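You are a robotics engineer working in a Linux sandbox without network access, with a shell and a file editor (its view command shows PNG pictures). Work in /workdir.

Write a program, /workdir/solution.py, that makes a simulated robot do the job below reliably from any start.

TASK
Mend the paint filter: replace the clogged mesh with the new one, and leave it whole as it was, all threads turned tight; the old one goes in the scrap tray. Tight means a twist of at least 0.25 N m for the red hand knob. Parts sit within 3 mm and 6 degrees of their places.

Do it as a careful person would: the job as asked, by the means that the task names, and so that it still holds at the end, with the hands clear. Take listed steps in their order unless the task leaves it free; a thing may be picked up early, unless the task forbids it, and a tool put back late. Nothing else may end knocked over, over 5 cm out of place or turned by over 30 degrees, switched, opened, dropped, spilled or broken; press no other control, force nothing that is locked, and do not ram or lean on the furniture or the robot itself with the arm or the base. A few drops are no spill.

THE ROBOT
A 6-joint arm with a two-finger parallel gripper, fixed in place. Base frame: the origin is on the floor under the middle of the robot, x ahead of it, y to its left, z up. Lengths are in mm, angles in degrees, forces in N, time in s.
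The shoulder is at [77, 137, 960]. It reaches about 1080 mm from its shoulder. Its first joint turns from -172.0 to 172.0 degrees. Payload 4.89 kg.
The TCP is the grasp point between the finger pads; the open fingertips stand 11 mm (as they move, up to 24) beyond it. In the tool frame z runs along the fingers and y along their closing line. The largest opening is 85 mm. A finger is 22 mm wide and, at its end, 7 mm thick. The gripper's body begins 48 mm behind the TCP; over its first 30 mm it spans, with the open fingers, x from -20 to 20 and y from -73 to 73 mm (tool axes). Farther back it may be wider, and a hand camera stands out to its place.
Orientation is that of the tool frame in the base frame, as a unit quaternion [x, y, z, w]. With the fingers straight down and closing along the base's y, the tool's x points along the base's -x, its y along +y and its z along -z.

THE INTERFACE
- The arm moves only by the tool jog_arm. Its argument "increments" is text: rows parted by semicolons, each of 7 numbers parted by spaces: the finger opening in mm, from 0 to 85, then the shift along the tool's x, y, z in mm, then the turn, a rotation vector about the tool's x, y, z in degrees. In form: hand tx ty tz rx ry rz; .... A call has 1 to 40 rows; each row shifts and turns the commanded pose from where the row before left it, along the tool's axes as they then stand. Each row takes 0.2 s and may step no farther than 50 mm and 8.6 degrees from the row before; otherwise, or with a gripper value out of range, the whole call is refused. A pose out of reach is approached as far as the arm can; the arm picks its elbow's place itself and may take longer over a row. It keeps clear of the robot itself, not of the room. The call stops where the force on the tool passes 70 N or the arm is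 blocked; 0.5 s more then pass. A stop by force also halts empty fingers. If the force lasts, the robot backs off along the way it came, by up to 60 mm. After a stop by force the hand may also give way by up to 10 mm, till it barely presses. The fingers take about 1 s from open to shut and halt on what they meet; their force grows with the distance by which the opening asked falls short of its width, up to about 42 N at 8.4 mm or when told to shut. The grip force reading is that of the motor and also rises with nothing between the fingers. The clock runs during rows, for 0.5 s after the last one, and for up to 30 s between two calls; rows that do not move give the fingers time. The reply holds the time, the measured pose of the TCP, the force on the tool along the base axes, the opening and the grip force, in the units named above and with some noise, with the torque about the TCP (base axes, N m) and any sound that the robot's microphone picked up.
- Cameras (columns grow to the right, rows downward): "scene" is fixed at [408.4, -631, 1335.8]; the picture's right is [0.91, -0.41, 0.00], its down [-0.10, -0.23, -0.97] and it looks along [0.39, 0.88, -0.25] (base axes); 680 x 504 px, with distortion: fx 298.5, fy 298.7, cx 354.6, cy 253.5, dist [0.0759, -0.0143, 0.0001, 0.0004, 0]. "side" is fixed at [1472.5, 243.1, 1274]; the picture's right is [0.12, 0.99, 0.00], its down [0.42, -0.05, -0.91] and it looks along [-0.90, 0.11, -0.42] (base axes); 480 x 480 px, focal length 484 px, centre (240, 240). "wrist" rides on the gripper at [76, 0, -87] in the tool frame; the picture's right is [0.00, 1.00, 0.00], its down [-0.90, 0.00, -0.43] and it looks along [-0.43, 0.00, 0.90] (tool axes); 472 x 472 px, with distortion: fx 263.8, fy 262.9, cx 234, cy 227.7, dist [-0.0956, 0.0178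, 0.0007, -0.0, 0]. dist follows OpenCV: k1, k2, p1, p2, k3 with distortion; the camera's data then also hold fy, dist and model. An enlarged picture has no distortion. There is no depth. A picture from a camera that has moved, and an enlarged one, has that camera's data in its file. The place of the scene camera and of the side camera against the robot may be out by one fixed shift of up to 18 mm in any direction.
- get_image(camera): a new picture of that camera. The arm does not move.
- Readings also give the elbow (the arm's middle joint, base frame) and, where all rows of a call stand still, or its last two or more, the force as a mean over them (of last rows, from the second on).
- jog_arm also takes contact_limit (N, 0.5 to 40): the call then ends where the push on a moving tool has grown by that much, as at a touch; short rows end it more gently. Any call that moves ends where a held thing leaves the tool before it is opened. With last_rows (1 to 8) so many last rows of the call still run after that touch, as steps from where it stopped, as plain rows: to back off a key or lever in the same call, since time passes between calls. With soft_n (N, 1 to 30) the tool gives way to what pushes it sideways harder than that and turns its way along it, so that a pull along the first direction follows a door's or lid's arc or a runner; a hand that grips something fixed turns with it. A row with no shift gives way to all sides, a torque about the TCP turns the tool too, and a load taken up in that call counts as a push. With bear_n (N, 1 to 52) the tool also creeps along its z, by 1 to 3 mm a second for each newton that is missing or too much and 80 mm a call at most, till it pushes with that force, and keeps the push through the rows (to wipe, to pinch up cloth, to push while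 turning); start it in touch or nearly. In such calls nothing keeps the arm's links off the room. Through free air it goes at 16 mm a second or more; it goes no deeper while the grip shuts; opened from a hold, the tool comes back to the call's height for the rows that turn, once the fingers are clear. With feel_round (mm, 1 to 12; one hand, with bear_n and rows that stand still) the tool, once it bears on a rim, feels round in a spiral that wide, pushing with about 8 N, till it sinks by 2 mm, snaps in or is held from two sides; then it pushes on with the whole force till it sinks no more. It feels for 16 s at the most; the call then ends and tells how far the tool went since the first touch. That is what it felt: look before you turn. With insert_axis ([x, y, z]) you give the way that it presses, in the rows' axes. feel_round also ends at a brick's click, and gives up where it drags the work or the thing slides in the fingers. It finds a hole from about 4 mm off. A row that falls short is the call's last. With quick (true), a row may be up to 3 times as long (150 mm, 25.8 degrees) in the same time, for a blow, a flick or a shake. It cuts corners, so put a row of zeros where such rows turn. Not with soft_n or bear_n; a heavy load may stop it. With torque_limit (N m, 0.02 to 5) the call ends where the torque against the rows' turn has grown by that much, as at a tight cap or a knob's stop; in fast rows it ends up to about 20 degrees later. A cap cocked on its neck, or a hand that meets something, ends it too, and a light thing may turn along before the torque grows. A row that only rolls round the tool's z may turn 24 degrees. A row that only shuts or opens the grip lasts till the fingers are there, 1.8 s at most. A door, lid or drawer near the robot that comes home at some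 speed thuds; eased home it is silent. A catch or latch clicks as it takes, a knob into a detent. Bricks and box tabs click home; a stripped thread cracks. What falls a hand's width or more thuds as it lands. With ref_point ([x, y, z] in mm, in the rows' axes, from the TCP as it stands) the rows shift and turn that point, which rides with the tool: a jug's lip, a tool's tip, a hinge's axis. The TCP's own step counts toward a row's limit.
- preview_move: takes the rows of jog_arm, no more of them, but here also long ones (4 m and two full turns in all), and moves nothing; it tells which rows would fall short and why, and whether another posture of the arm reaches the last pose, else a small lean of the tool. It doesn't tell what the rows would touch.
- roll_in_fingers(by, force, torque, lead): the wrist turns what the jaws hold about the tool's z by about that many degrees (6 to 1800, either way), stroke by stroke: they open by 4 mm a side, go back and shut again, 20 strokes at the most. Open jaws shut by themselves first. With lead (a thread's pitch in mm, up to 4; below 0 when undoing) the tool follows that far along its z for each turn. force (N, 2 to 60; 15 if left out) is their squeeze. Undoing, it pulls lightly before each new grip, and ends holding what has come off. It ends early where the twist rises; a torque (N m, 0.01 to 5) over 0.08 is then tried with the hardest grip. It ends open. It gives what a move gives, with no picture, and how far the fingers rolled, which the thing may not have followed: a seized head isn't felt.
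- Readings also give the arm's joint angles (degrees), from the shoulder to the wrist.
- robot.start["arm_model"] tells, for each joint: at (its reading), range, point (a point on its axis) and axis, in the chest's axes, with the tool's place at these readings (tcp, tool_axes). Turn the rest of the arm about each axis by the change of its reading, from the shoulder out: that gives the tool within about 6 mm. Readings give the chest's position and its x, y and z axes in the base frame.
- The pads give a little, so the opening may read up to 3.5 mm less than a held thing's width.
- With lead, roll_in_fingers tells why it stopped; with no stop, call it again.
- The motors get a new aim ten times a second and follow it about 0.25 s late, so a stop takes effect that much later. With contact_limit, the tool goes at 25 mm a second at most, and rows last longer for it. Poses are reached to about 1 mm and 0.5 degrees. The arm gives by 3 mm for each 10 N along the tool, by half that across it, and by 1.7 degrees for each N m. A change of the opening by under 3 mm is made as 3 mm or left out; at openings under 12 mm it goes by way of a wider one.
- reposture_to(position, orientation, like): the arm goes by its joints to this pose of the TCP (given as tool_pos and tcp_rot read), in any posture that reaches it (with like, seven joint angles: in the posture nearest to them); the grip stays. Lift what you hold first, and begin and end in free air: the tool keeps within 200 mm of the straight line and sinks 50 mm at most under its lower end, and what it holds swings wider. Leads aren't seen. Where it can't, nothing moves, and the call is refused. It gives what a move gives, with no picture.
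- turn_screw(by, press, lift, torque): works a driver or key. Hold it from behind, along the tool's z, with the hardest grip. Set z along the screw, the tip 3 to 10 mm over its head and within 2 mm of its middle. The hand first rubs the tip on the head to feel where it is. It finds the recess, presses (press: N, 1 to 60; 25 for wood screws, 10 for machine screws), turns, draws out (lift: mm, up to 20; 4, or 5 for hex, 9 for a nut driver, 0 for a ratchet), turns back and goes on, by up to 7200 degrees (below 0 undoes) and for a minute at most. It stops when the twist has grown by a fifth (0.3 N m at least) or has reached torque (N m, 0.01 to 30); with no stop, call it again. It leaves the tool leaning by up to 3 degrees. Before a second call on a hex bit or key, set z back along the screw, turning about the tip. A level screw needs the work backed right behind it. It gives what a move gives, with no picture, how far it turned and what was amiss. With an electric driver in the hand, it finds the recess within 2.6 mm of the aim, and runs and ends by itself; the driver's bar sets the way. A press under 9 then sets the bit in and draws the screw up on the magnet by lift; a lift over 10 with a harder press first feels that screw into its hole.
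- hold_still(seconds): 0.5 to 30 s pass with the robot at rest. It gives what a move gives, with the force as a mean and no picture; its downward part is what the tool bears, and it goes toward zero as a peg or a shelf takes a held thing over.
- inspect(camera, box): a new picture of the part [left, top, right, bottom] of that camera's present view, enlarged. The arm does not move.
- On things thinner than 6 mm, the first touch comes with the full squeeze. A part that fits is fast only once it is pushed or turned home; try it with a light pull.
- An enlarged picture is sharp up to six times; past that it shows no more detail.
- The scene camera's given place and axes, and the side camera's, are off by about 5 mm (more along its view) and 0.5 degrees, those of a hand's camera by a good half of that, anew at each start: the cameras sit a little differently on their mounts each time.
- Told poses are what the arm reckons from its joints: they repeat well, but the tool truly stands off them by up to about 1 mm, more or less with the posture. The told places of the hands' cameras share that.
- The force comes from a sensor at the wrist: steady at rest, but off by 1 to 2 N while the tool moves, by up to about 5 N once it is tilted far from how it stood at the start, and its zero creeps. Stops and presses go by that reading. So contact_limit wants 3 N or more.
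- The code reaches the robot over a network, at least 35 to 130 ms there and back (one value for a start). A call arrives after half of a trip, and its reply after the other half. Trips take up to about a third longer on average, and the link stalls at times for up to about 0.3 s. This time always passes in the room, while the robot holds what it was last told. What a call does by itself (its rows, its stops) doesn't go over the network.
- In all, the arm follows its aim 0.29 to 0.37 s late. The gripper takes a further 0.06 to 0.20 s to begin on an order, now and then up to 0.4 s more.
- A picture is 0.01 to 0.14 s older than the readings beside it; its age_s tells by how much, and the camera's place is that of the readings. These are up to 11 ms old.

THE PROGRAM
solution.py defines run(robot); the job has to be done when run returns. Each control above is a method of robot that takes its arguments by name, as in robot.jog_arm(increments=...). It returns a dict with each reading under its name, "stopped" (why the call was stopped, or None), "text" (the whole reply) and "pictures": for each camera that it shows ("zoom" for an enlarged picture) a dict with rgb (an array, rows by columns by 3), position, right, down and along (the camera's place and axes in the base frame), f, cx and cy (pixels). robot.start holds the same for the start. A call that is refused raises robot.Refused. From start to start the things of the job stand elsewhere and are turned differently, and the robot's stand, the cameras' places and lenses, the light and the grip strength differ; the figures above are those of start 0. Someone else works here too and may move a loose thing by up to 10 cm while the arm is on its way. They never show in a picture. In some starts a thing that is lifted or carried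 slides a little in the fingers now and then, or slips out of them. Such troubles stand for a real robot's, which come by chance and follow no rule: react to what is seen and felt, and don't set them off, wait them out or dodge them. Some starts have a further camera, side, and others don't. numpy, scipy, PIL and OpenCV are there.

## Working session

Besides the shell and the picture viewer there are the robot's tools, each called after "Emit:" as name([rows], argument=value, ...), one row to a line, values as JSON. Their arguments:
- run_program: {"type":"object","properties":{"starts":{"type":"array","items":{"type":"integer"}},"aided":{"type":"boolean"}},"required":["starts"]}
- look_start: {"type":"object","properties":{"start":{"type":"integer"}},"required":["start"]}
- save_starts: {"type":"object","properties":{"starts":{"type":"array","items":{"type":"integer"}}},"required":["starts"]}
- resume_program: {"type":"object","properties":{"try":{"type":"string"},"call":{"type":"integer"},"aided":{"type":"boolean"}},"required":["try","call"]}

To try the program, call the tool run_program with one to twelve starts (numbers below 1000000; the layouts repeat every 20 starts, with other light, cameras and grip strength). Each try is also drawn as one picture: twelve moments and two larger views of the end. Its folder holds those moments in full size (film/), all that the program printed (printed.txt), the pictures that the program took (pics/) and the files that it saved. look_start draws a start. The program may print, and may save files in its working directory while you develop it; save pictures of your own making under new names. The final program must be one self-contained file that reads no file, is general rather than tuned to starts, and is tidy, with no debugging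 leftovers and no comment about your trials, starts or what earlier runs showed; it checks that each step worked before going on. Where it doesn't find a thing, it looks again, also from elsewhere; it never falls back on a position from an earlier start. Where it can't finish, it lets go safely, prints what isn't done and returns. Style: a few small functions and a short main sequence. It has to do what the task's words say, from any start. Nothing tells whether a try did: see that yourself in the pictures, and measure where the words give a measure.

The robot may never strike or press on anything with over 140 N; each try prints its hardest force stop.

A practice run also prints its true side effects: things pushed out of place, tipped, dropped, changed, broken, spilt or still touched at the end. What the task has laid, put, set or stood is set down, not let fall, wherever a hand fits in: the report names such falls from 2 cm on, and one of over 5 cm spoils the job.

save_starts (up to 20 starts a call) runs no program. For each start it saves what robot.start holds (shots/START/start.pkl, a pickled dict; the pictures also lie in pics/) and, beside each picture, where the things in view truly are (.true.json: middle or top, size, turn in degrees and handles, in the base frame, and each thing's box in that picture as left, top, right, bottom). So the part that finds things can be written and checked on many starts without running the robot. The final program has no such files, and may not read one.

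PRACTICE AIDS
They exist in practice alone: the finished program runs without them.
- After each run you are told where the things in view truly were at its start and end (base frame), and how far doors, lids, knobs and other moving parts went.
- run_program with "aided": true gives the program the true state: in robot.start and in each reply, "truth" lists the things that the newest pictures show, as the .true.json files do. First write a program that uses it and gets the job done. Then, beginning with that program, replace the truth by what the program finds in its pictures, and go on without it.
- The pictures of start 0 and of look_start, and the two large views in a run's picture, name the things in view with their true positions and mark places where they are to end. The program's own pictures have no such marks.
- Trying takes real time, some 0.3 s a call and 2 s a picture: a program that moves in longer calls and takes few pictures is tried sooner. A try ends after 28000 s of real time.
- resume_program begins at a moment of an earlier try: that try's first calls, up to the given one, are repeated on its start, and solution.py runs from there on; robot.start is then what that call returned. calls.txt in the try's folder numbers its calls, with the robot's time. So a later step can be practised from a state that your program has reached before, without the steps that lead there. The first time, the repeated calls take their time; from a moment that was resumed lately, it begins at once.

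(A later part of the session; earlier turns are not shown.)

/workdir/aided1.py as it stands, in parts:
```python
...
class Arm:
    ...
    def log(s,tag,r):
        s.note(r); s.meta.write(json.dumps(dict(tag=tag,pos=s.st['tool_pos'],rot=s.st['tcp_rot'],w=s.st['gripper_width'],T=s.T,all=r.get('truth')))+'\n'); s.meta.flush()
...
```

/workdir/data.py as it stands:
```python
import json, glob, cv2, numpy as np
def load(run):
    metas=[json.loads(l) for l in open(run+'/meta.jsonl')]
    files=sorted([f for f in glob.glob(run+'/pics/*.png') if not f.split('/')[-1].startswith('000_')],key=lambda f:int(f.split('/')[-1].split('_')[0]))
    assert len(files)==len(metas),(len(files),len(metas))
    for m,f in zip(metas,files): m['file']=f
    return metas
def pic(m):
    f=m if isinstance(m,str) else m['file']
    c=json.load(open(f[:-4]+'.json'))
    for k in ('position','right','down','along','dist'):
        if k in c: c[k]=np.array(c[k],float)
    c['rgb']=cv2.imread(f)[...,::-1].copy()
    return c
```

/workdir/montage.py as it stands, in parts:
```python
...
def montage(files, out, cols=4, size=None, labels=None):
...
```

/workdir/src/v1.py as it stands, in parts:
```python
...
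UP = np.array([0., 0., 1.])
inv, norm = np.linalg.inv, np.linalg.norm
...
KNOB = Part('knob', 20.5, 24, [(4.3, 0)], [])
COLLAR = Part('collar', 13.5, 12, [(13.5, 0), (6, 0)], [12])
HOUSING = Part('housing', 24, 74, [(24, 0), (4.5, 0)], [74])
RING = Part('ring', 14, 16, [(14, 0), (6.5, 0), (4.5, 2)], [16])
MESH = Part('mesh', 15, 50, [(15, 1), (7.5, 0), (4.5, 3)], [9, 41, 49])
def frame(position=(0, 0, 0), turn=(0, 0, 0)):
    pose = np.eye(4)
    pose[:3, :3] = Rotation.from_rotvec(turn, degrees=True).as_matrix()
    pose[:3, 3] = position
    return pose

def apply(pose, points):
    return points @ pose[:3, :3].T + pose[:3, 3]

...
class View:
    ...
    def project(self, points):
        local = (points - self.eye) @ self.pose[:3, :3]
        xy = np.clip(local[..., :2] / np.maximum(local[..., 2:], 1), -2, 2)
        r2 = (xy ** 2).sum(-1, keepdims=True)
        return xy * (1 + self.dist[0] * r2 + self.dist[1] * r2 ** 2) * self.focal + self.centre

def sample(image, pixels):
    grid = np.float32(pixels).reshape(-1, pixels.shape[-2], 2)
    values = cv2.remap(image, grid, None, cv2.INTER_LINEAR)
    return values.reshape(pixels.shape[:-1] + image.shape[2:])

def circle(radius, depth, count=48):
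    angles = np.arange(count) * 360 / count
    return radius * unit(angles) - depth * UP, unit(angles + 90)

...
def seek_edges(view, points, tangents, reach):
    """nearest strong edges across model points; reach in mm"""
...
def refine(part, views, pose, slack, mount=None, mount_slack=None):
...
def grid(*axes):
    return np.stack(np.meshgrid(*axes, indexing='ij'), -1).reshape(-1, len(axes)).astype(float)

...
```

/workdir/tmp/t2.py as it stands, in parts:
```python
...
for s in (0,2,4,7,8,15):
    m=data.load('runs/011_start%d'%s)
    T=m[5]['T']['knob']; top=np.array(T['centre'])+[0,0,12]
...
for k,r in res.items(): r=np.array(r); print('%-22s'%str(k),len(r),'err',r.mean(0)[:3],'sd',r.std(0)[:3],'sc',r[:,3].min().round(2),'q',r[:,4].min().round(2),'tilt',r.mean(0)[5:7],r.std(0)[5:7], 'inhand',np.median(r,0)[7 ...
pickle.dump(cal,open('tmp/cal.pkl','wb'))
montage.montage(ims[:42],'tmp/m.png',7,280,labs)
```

View /workdir/tmp/m.png

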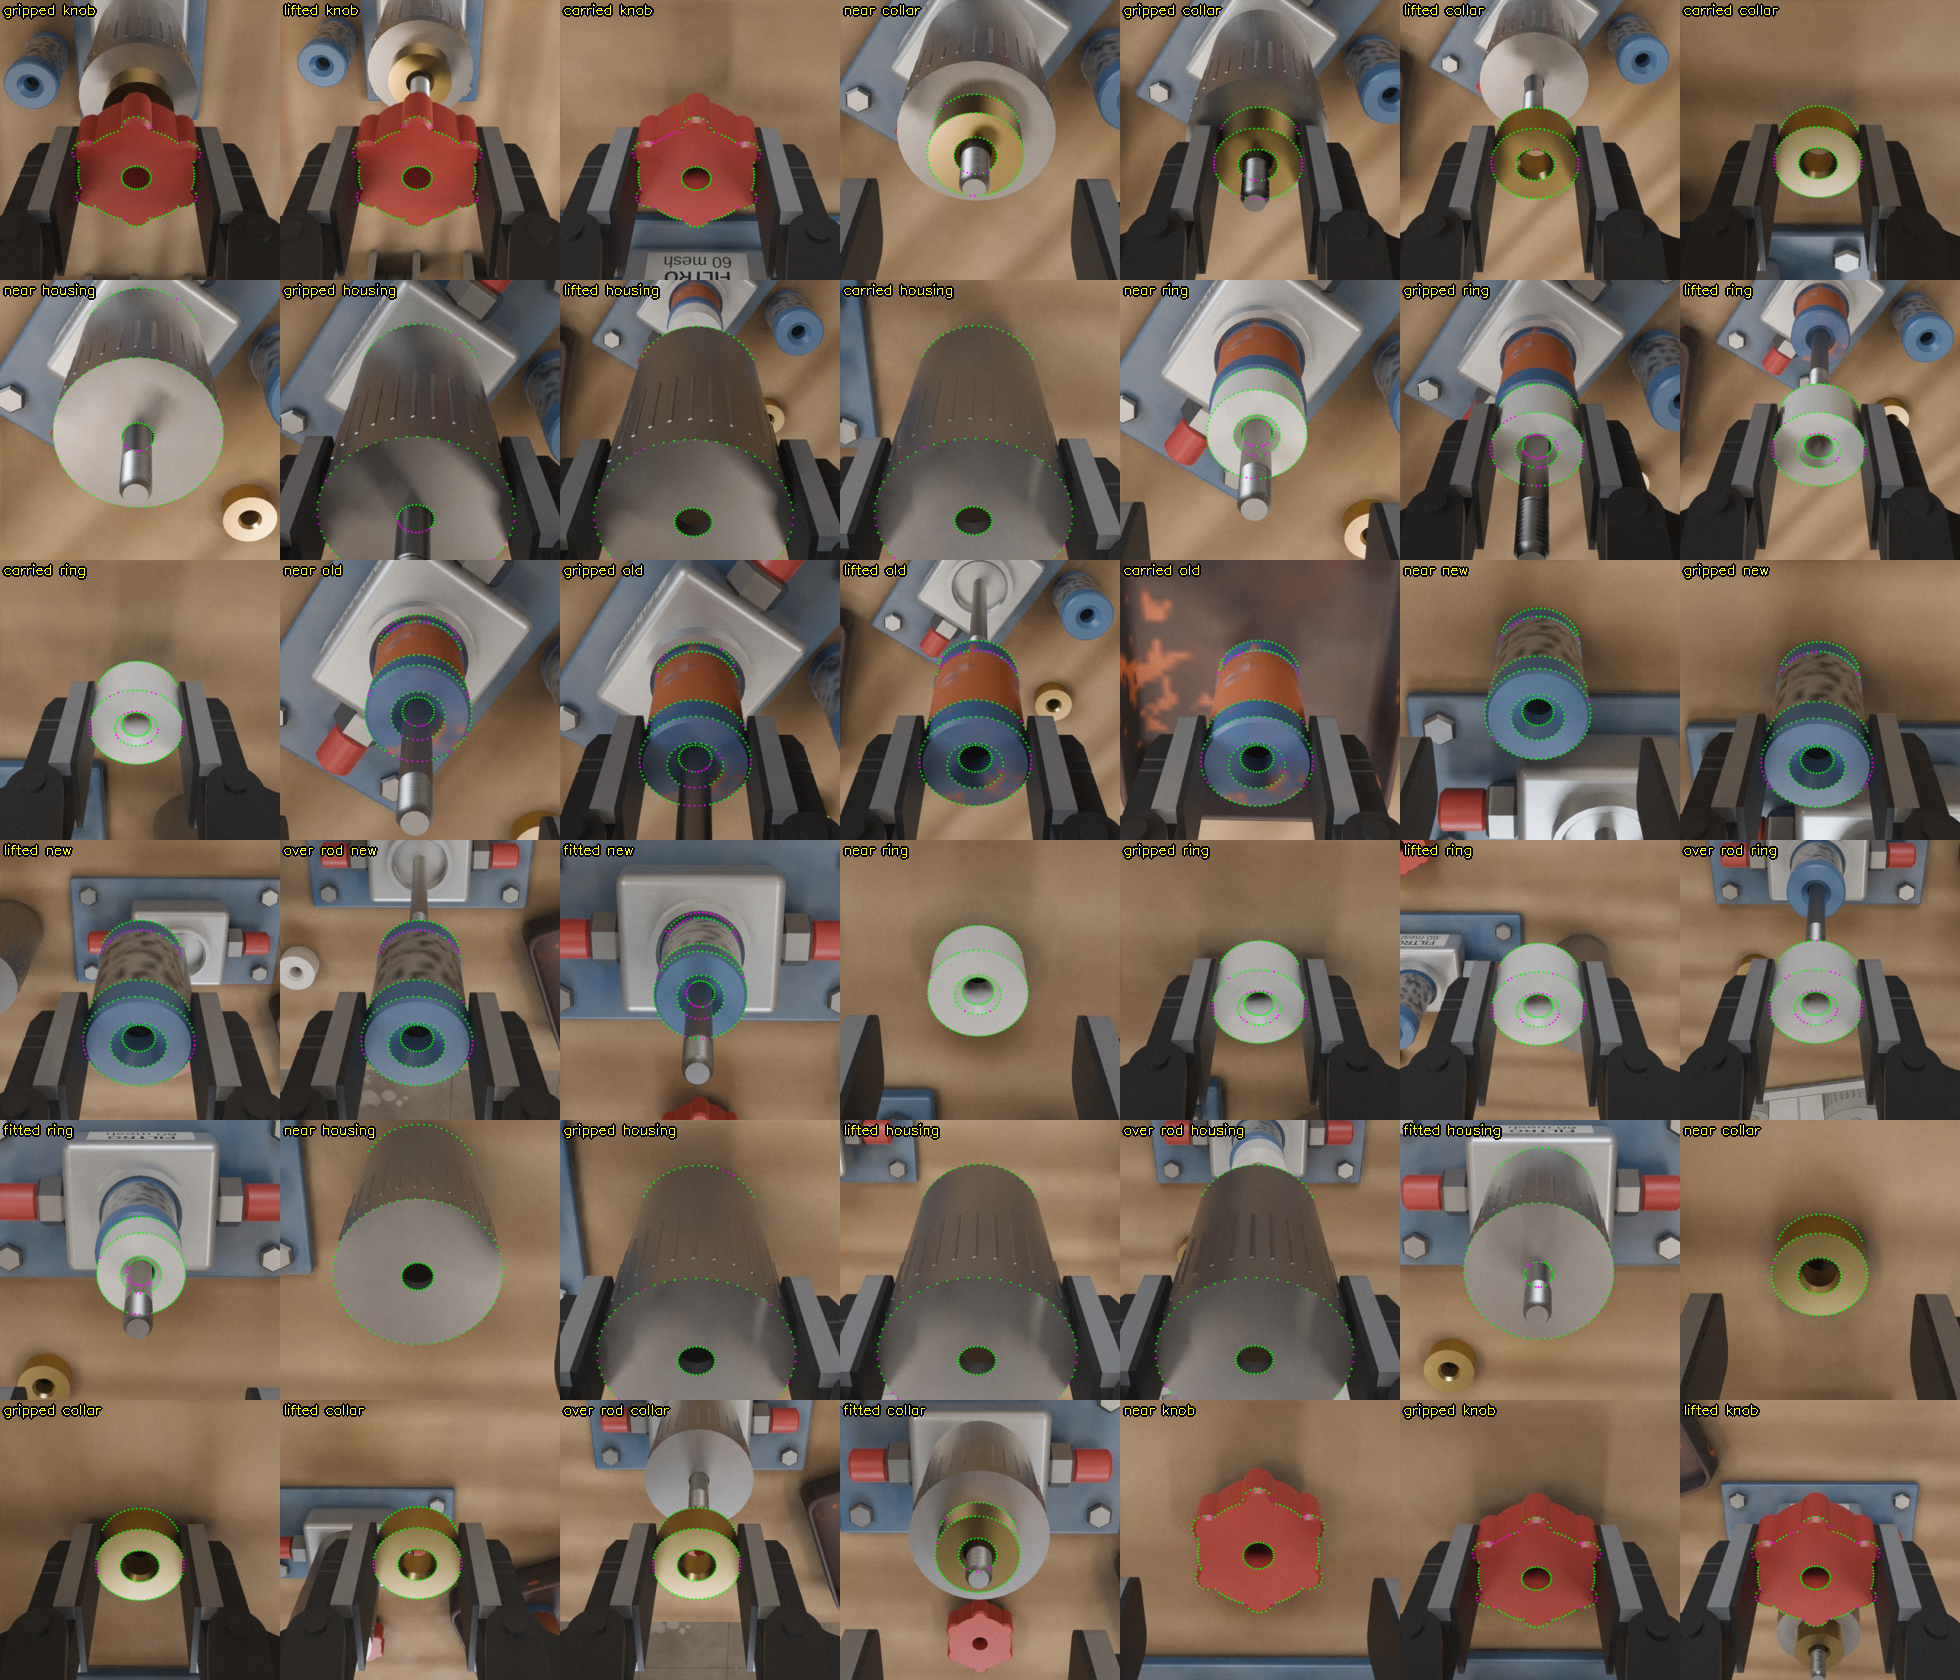

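```bash
cd /workdir && cat >> src/v1.py <<'EOF'

def tint(rgb):
    light = np.log(rgb + 4.)
    return np.stack([light[..., 0] - light[..., 1], light[..., 1] - light[..., 2], light.mean(-1)], -1)
EOF
cat > tmp/t3.py <<'EOF'
import sys,time,pickle; sys.path.insert(0,'src'); sys.path.insert(0,'.')
from v1 import *
import data, montage, json
import matplotlib; matplotlib.use('Agg'); import matplotlib.pyplot as plt
np.set_printoptions(precision=3,suppress=True,linewidth=170)
cal=pickle.load(open('tmp/cal.pkl','rb'))
fig,ax=plt.subplots(4,6,figsize=(20,13))
for k,s in enumerate((0,2,4,7,8,15)):
    m=data.load('runs/011_start%d'%s); F=np.r_[cal[s][1],735]
    v=View(data.pic(m[2]),cal[s][0])
    ring=np.concatenate([circle(r,0,90)[0] for r in range(90,150,5)])+F
    t=tint(sample(v.soft,v.project(ring))); print(s,np.median(t,0),np.percentile(t,[16,84],axis=0).ravel())
    T=tint(v.soft)-np.median(t,0)
    ax[0,k].imshow(v.rgb.astype(np.uint8)); ax[1,k].imshow(T[...,0],vmin=-.2,vmax=.2,cmap='jet'); ax[2,k].imshow(T[...,1],vmin=-.3,vmax=.3,cmap='jet'); ax[3,k].imshow(T[...,2],vmin=-1,vmax=1,cmap='jet')
for a in ax.ravel(): a.axis('off')
plt.tight_layout(); plt.savefig('tmp/m.png',dpi=95)
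EOF
python3 tmp/t3.py
```

```text
Traceback (most recent call last):
  File "/workdir/tmp/t3.py", line 4, in <module>
    import matplotlib; matplotlib.use('Agg'); import matplotlib.pyplot as plt
    ^^^^^^^^^^^^^^^^^
ModuleNotFoundError: No module named 'matplotlib'
```

View /workdir/tmp/m.png

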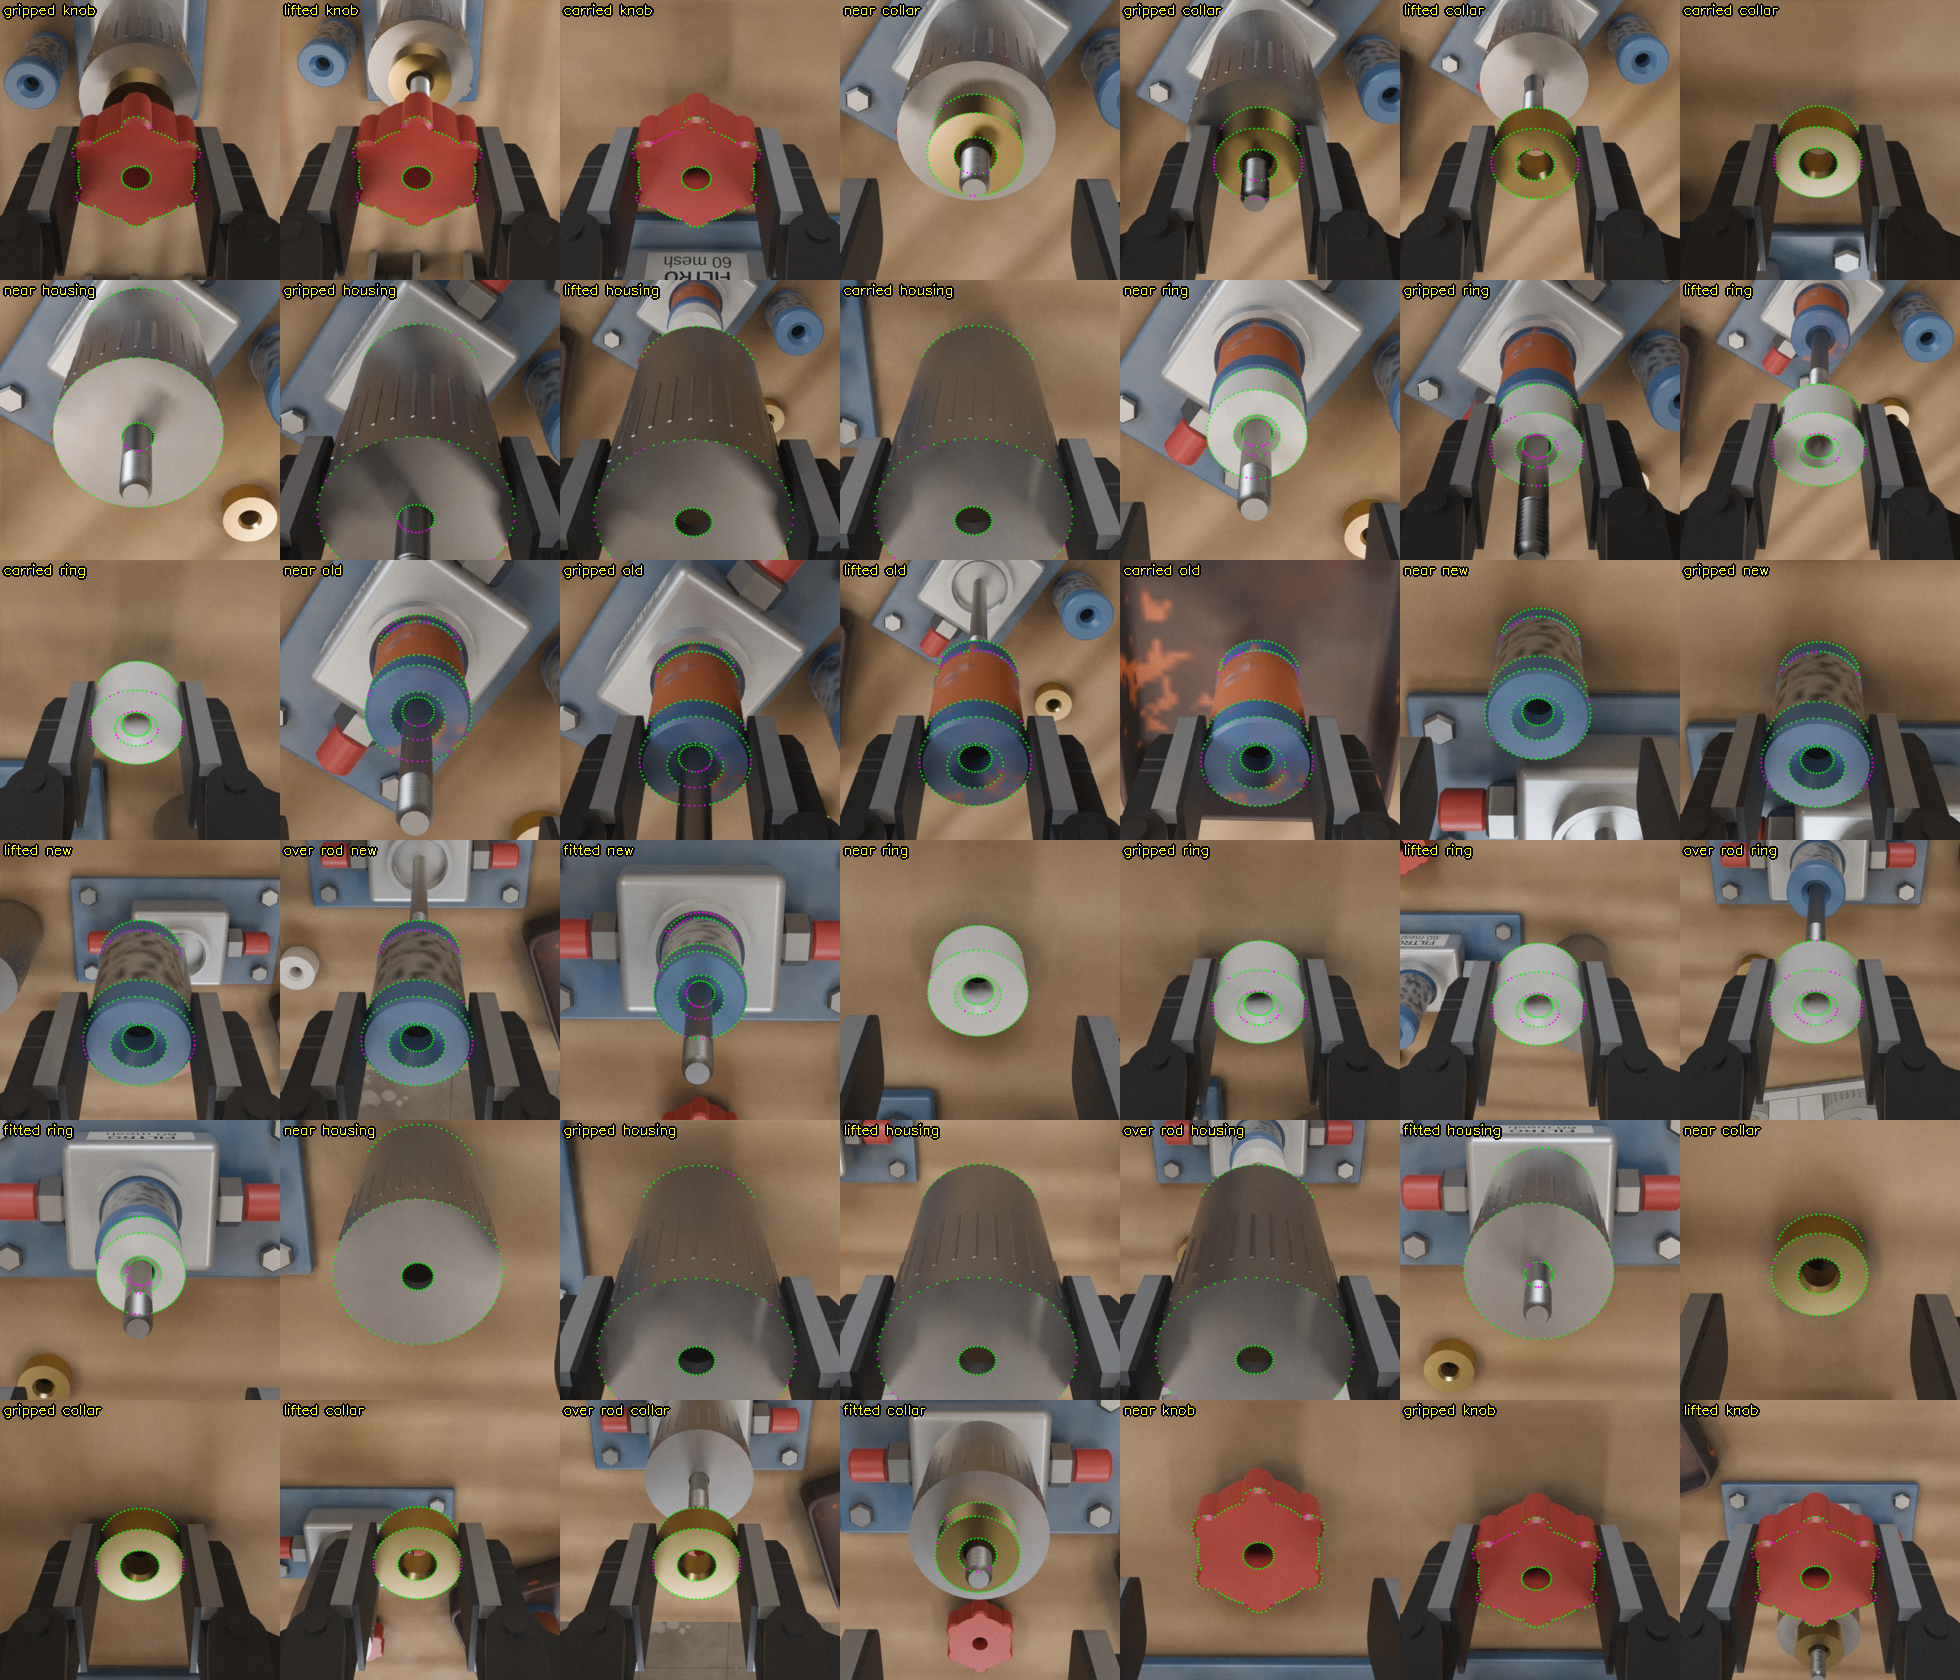

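```bash
cd /workdir && rm tmp/m.png; cat > tmp/t3.py <<'EOF'
import sys,time,pickle; sys.path.insert(0,'src'); sys.path.insert(0,'.')
from v1 import *
import data, montage, json
np.set_printoptions(precision=3,suppress=True,linewidth=170)
cal=pickle.load(open('tmp/cal.pkl','rb'))
jet=lambda a,r: cv2.applyColorMap(np.uint8(np.clip(a/r*127+128,0,255)),cv2.COLORMAP_JET)
ims=[]
for k,s in enumerate((0,2,4,7,8,15)):
    m=data.load('runs/011_start%d'%s); F=np.r_[cal[s][1],735]
    v=View(data.pic(m[2]),cal[s][0])
    ring=np.concatenate([circle(r,0,90)[0] for r in range(90,150,5)])+F
    t=tint(sample(v.soft,v.project(ring))); print(s,np.median(t,0),np.percentile(t,[16,84],axis=0).ravel())
    T=tint(v.soft)-np.median(t,0)
    if k in(0,2,5): ims+=[v.rgb.astype(np.uint8)[...,::-1],jet(T[...,0],.2),jet(T[...,1],.3),jet(T[...,2],1)]
montage.montage(ims,'tmp/m.png',4,360)
EOF
python3 tmp/t3.py
```

```text
0 [0.14  0.178 5.078] [0.122 0.159 4.984 0.163 0.203 5.149]
2 [0.139 0.189 4.885] [0.118 0.16  4.757 0.161 0.215 4.972]
4 [0.145 0.212 4.917] [0.123 0.183 4.818 0.169 0.242 5.002]
7 [0.173 0.226 4.971] [0.153 0.203 4.888 0.198 0.252 5.046]
8 [0.195 0.236 4.982] [0.169 0.204 4.822 0.226 0.27  5.068]
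15 [0.181 0.236 4.942] [0.157 0.138 4.576 0.207 0.265 5.039]
```

View /workdir/tmp/m.png

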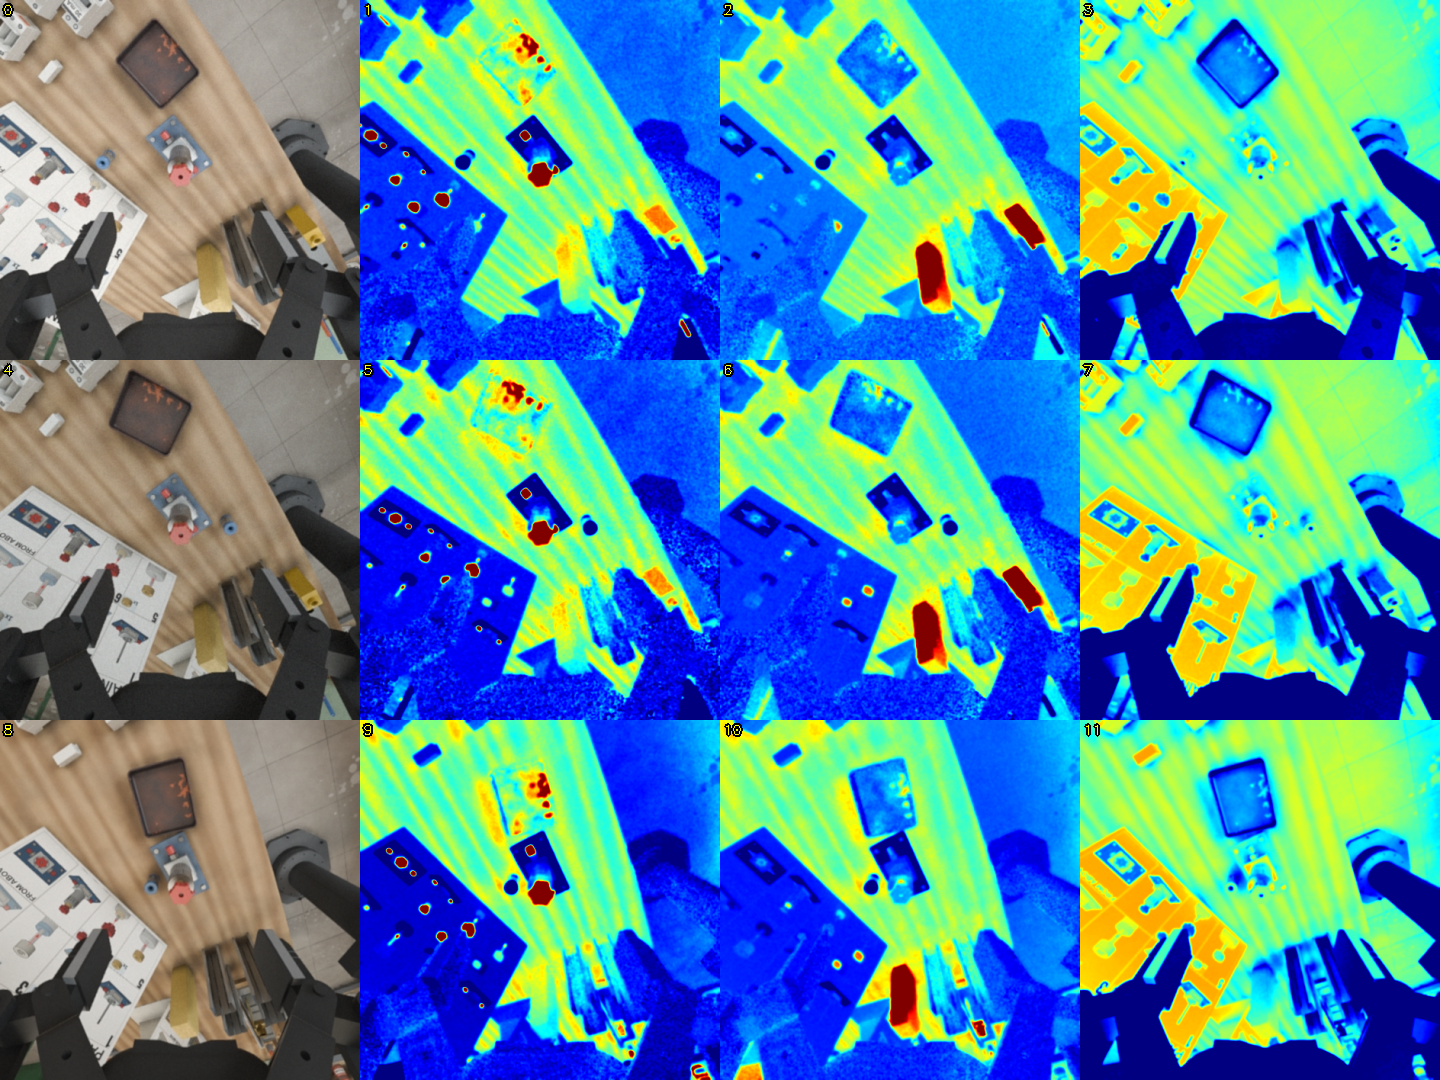

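```bash
cd /workdir && cat > tmp/t4.py <<'EOF'
import sys,time,pickle; sys.path.insert(0,'src'); sys.path.insert(0,'.')
from v1 import *
import data, montage, json
np.set_printoptions(precision=2,suppress=True,linewidth=170)
cal=pickle.load(open('tmp/cal.pkl','rb'))
PARTS=dict(knob=KNOB,collar=COLLAR,housing=HOUSING,ring=RING,old=MESH,new=MESH)
col={}; rad={}
for s in (0,2,4,7,8,15):
    m=data.load('runs/011_start%d'%s); mount=cal[s][0]; off=np.r_[cal[s][1]-m[5]['T']['knob']['centre'][:2],0]
    for x in m:
        v=View(data.pic(x),mount)
        w=x['tag'].split(); names=[w[-1]] if 'zoom' in x['file'] else [k for k in PARTS if x['T'].get(k) and x['T'][k]['foot_top_z'][0]<737 and any(t['centre']==x['T'][k]['centre'] for t in x['all'] if 'centre' in t)]
        for n in names:
            if n not in PARTS: continue
            part=PARTS[n]; T=x['T'][n]
            if T['tilt']>3: continue
            pose=frame(np.array(T['centre'])+[0,0,part.height/2]+off,[0,0,T['yaw']])
            p,q,_,g=refine(part,[v],pose,[3,3,.3,1,1,10])
            if q<.5: continue
            top=tint(np.median(sample(v.soft,v.project(apply(p,circle(.75*min(part.radius,17),0)[0]))),0))
            P,t=circle(part.radius,part.height*.4); e=apply(inv(p),v.eye); f=((e-P)*np.cross(t,UP)).sum(1)>.15*norm(e)
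            side=tint(np.median(sample(v.soft,v.project(apply(p,P[f]))),0)) if f.sum()>3 else np.full(3,np.nan)
            col.setdefault((n,'zoom' in x['file']),[]).append(np.r_[top,side])
            if 'zoom' in x['file'] and n!='knob':
                for r,d in part.face+[(part.radius,d) for d in part.sides]:
                    P,t=circle(r,d,64); k=np.ones(64,bool) if (r,d) in part.face else ((e-P)*np.cross(t,UP)).sum(1)>.08*norm(e)
                    if k.sum()<5: continue
                    W=apply(p,P[k]); seen,ac,ok=seek_edges(v,W,t[k]@p[:3,:3].T,1.2)
                    if (r,d) in part.face: J=((v.project(apply(p,P[k]+.1*np.cross(t[k],UP)))-v.project(W))*ac).sum(1)/.1
                    else: J=((v.project(apply(p,P[k]-.1*UP))-v.project(W))*ac).sum(1)/.1
                    ok&=abs(J)>.2
                    if ok.sum()>4: rad.setdefault((part.name,r,d),[]).append(np.median((((seen-v.project(W))*ac).sum(1)/J)[ok]))
for k,c in sorted(col.items()): c=np.array(c); print(k,len(c),'top',c[:,:3].min(0),c[:,:3].max(0),'side',np.nanmin(c[:,3:],0),np.nanmax(c[:,3:],0))
for k,c in rad.items(): print(k,np.percentile(c,[16,50,84]))
EOF
python3 tmp/t4.py
```

```text
('collar', False) 21 top [0.03 0.1  4.35] [0.22 0.52 5.41] side [0.22 0.37 3.92] [0.38 0.79 4.67]
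('collar', True) 51 top [0.09 0.14 4.16] [0.25 0.59 5.27] side [0.1  0.18 3.77] [0.42 0.96 4.71]
('housing', False) 28 top [-0.01 -0.02  4.63] [0.18 0.37 5.44] side [0.11 0.08 4.24] [0.2  0.29 4.6 ]
('housing', True) 54 top [-0.02 -0.02  4.02] [0.25 0.52 5.33] side [-0.01 -0.    4.17] [0.2  0.26 4.67]
('knob', True) 39 top [0.58 0.09 4.21] [0.95 0.22 4.65] side [ 0.15 -0.    4.01] [0.94 0.39 4.89]
('new', False) 10 top [-0.28 -0.22  4.82] [-0.17 -0.14  5.09] side [0.05 0.08 4.38] [0.17 0.26 4.72]
('new', True) 30 top [-0.4  -0.29  4.3 ] [-0.19 -0.16  5.04] side [-0.03 -0.01  4.28] [0.19 0.22 4.99]
('old', True) 23 top [-0.22 -0.29  4.2 ] [-0.06 -0.13  4.92] side [0.5  0.34 4.15] [0.6  0.56 4.8 ]
('ring', False) 4 top [-0.01  0.01  5.28] [0.02 0.03 5.37] side [0.   0.02 4.86] [0.05 0.09 5.18]
('ring', True) 52 top [-0.02 -0.01  4.87] [0.04 0.07 5.37] side [-0.01  0.    4.76] [0.1  0.13 5.32]
('collar', 13.5, 0) [-0.04 -0.01  0.01]
('collar', 6, 0) [-0.01  0.01  0.02]
('collar', 13.5, 12) [-0.07 -0.01  0.06]
('housing', 24, 0) [-0.25 -0.18 -0.11]
('housing', 4.5, 0) [-0.01  0.03  0.1 ]
('housing', 24, 74) [-0.94 -0.67 -0.24]
('ring', 14, 0) [-0.    0.02  0.03]
('ring', 6.5, 0) [0.01 0.03 0.04]
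('ring', 4.5, 2) [-0.01  0.01  0.06]
('ring', 14, 16) [0.02 0.08 0.12]
('mesh', 15, 1) [-0.07 -0.02  0.  ]
('mesh', 7.5, 0) [0.03 0.04 0.06]
('mesh', 4.5, 3) [-0.01  0.01  0.04]
('mesh', 15, 9) [-0.12 -0.01  0.05]
('mesh', 15, 41) [-1.25 -0.77 -0.08]
('mesh', 15, 49) [-0.04  0.1   0.19]/workdir/src/v1.py:92: RuntimeWarning: invalid value encountered in divide
  along /= norm(along, axis=1, keepdims=True)
```

```bash
cd /workdir && rm -f tmp/m.png; cat > tmp/t5.py <<'EOF'
import sys,time,pickle; sys.path.insert(0,'src'); sys.path.insert(0,'.')
from v1 import *
import data, montage, json
np.set_printoptions(precision=2,suppress=True,linewidth=170)
ims=[]
for s in range(20):
    v=View(data.pic('shots/%d/pics/000_wrist.png'%s)); T={}
    for c in ('scene','side','wrist'):
        try: T.update({t['name']:t for t in json.load(open('shots/%d/pics/000_%s.true.json'%(s,c)))['things']})
        except FileNotFoundError: pass
    F=np.array(T['filter housing']['centre'])*[1,1,0]+735*UP
    ring=np.concatenate([circle(r,0,90)[0] for r in range(90,180,5)])+F; px=v.project(ring); px=px[((px>5)&(px<[467,280])).all(1)]
    w=np.median(tint(sample(v.soft,px)),0) if len(px)>100 else None
    tr=None
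    if 'scrap tray' in T:
        px=v.project(circle(30,0)[0]+T['scrap tray']['top'])
        if ((px>5)&(px<[467,280])).all(): tr=np.median(tint(sample(v.soft,px)),0)
    print(s,F[:2],round(float(np.hypot(F[0]-60,F[1]))),w,tr, T.get('new mesh',{}).get('centre'), T.get('scrap tray',{}).get('top'))
cal=pickle.load(open('tmp/cal.pkl','rb'))
for s in (0,8,15):
    m=data.load('runs/011_start%d'%s); x=[x for x in m if x['tag'] in('carried knob','above collar','above knob')and 'wrist' in x['file']][1]
    v=View(data.pic(x),cal[s][0]); t=x['T']['tray']; P=frame(np.array(t['top'])+26*UP,[0,0,t['yaw']])
    g=grid(np.arange(-80,80,.33),np.arange(-80,80,.33),[0])[:,[1,0,2]]; n=int(len(g)**.5)
    im=sample(v.rgb,v.project(apply(P,g)).reshape(n,n,2))[...,::-1]; im=np.uint8(np.clip(im*1.5,0,255)).copy()
    for a,b in ((65,55),): 
        for sx in(-1,1):
            for sy in(-1,1): cv2.circle(im,(int((80+sx*a)/.33),int((80+sy*b)/.33)),3,(0,255,0),-1)
    ims.append(im)
montage.montage(ims,'tmp/m.png',3,400)
EOF
python3 tmp/t5.py
```

```text
0 [660. 375.] 708 [0.13 0.16 5.08] None [758.0, 515.0, 760.0] [826.0, 295.0, 739.0]
1 [660. 375.] 708 [0.17 0.18 5.14] None [589.0, 519.0, 760.0] [852.0, 349.0, 739.0]
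2 [710. 475.] 805 [0.13 0.17 4.88] None [585.0, 461.0, 760.0] [820.0, 616.0, 739.0]
3 [560. 525.] 725 [0.16 0.19 4.92] None [403.0, 711.0, 760.0] [721.0, 519.0, 739.0]
4 [610. 375.] 666 [0.14 0.2  4.9 ] None [520.0, 305.0, 760.0] [800.0, 303.0, 739.0]
5 [610. 525.] 760 [0.18 0.19 5.03] None [437.0, 487.0, 760.0] [789.0, 624.0, 739.0]Traceback (most recent call last):
  File "/workdir/tmp/t5.py", line 16, in <module>
    px=v.project(circle(30,0)[0]+T['scrap tray']['top'])
                                 ~~~~~~~~~~~~~~~^^^^^^^
KeyError: 'top'
```

View /workdir/tmp/m.png

```text
The path /workdir/tmp/m.png does not exist. Please provide a valid path.
```

```bash
cd /workdir && python3 - <<'EOF'
import json
for c in ('scene','side','wrist'):
    try: print([t for t in json.load(open('shots/6/pics/000_%s.true.json'%c))['things'] if 'tray' in t['name']])
    except Exception as e: print(e)
EOF
sed -i "s/T\['scrap tray'\]\['top'\]/T['scrap tray'].get('top',T['scrap tray'].get('centre'))/" tmp/t5.py; python3 tmp/t5.py | tail -14
```

```text
[{'name': 'scrap tray', 'top': [688.0, 534.0, 739.0], 'size': [120.0, 100.0], 'yaw': 16.0}, {'name': 'scrap tray', 'centre': [688.0, 534.0, 750.0], 'size': [130.0, 110.0, 30.0], 'yaw': 16.0, 'tilt': 0, 'foot_top_z': [735.0, 765.0], 'box': [498, 414, 550, 444]}]
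[{'name': 'scrap tray', 'top': [688.0, 534.0, 739.0], 'size': [120.0, 100.0], 'yaw': 16.0}, {'name': 'scrap tray', 'centre': [688.0, 534.0, 750.0], 'size': [130.0, 110.0, 30.0], 'yaw': 16.0, 'tilt': 0, 'foot_top_z': [735.0, 765.0], 'box': [209, 330, 297, 384]}]
[{'name': 'scrap tray', 'top': [688.0, 534.0, 739.0], 'size': [120.0, 100.0], 'yaw': 16.0}, {'name': 'scrap tray', 'centre': [688.0, 534.0, 750.0], 'size': [130.0, 110.0, 30.0], 'yaw': 16.0, 'tilt': 0, 'foot_top_z': [735.0, 765.0], 'box': [320, 182, 390, 264]}]
6 [510. 525.] 691 [0.15 0.19 5.01] [0.14 0.01 4.58] [374.0, 420.0, 760.0] None
7 [660. 375.] 708 [0.17 0.21 5.03] None [674.0, 231.0, 760.0] [841.0, 302.0, 739.0]
8 [510. 475.] 654 [0.18 0.19 5.01] [0.21 0.1  4.59] [486.0, 536.0, 760.0] [661.0, 392.0, 739.0]
9 [610. 375.] 666 [0.17 0.19 5.09] None [606.0, 455.0, 760.0] [803.0, 322.0, 739.0]
10 [660. 475.] 765 [0.18 0.19 4.97] None [657.0, 338.0, 760.0] [731.0, 587.0, 739.0]
11 [560. 475.] 690 [0.14 0.15 5.12] None [454.0, 470.0, 760.0] [742.0, 482.0, 739.0]
12 [510. 375.] 586 [0.16 0.2  4.97] [0.18 0.06 4.53] [505.0, 315.0, 760.0] [654.0, 445.0, 739.0]
13 [660. 475.] 765 None None [698.0, 378.0, 760.0] [845.0, 438.0, 739.0]
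14 [560. 525.] 725 [0.16 0.17 4.99] None [391.0, 420.0, 760.0] [764.0, 480.0, 739.0]
15 [732.  11.] 672 [0.15 0.2  4.89] None [783.0, 60.0, 760.0] [813.0, -118.0, 739.0]
16 [560. 475.] 690 [0.13 0.16 4.98] [0.16 0.04 4.52] [484.0, 559.0, 760.0] [727.0, 447.0, 739.0]
17 [610. 425.] 695 [0.18 0.18 4.98] None [405.0, 376.0, 760.0] [772.0, 522.0, 739.0]
18 [710. 525.] 836 [0.18 0.19 5.09] None [624.0, 651.0, 760.0] [919.0, 491.0, 739.0]
19 [710. 375.] 750 [0.19 0.2  4.76] [0.21 0.1  4.48] [843.0, 426.0, 760.0] NoneTraceback (most recent call last):
  File "/workdir/tmp/t5.py", line 22, in <module>
    v=View(data.pic(x),cal[s][0]); t=x['T']['tray']; P=frame(np.array(t['top'])+26*UP,[0,0,t['yaw']])
                                                                      ~^^^^^^^
KeyError: 'top'
```

View /workdir/tmp/m.png

```text
The path /workdir/tmp/m.png does not exist. Please provide a valid path.
```

```bash
cd /workdir && sed -i "s/P=frame(np.array(t\['top'\])+26\*UP/P=frame(np.r_[t.get('top',t.get('centre'))[:2],765]/" tmp/t5.py; python3 tmp/t5.py >/dev/null
```

```text
(no output)
```

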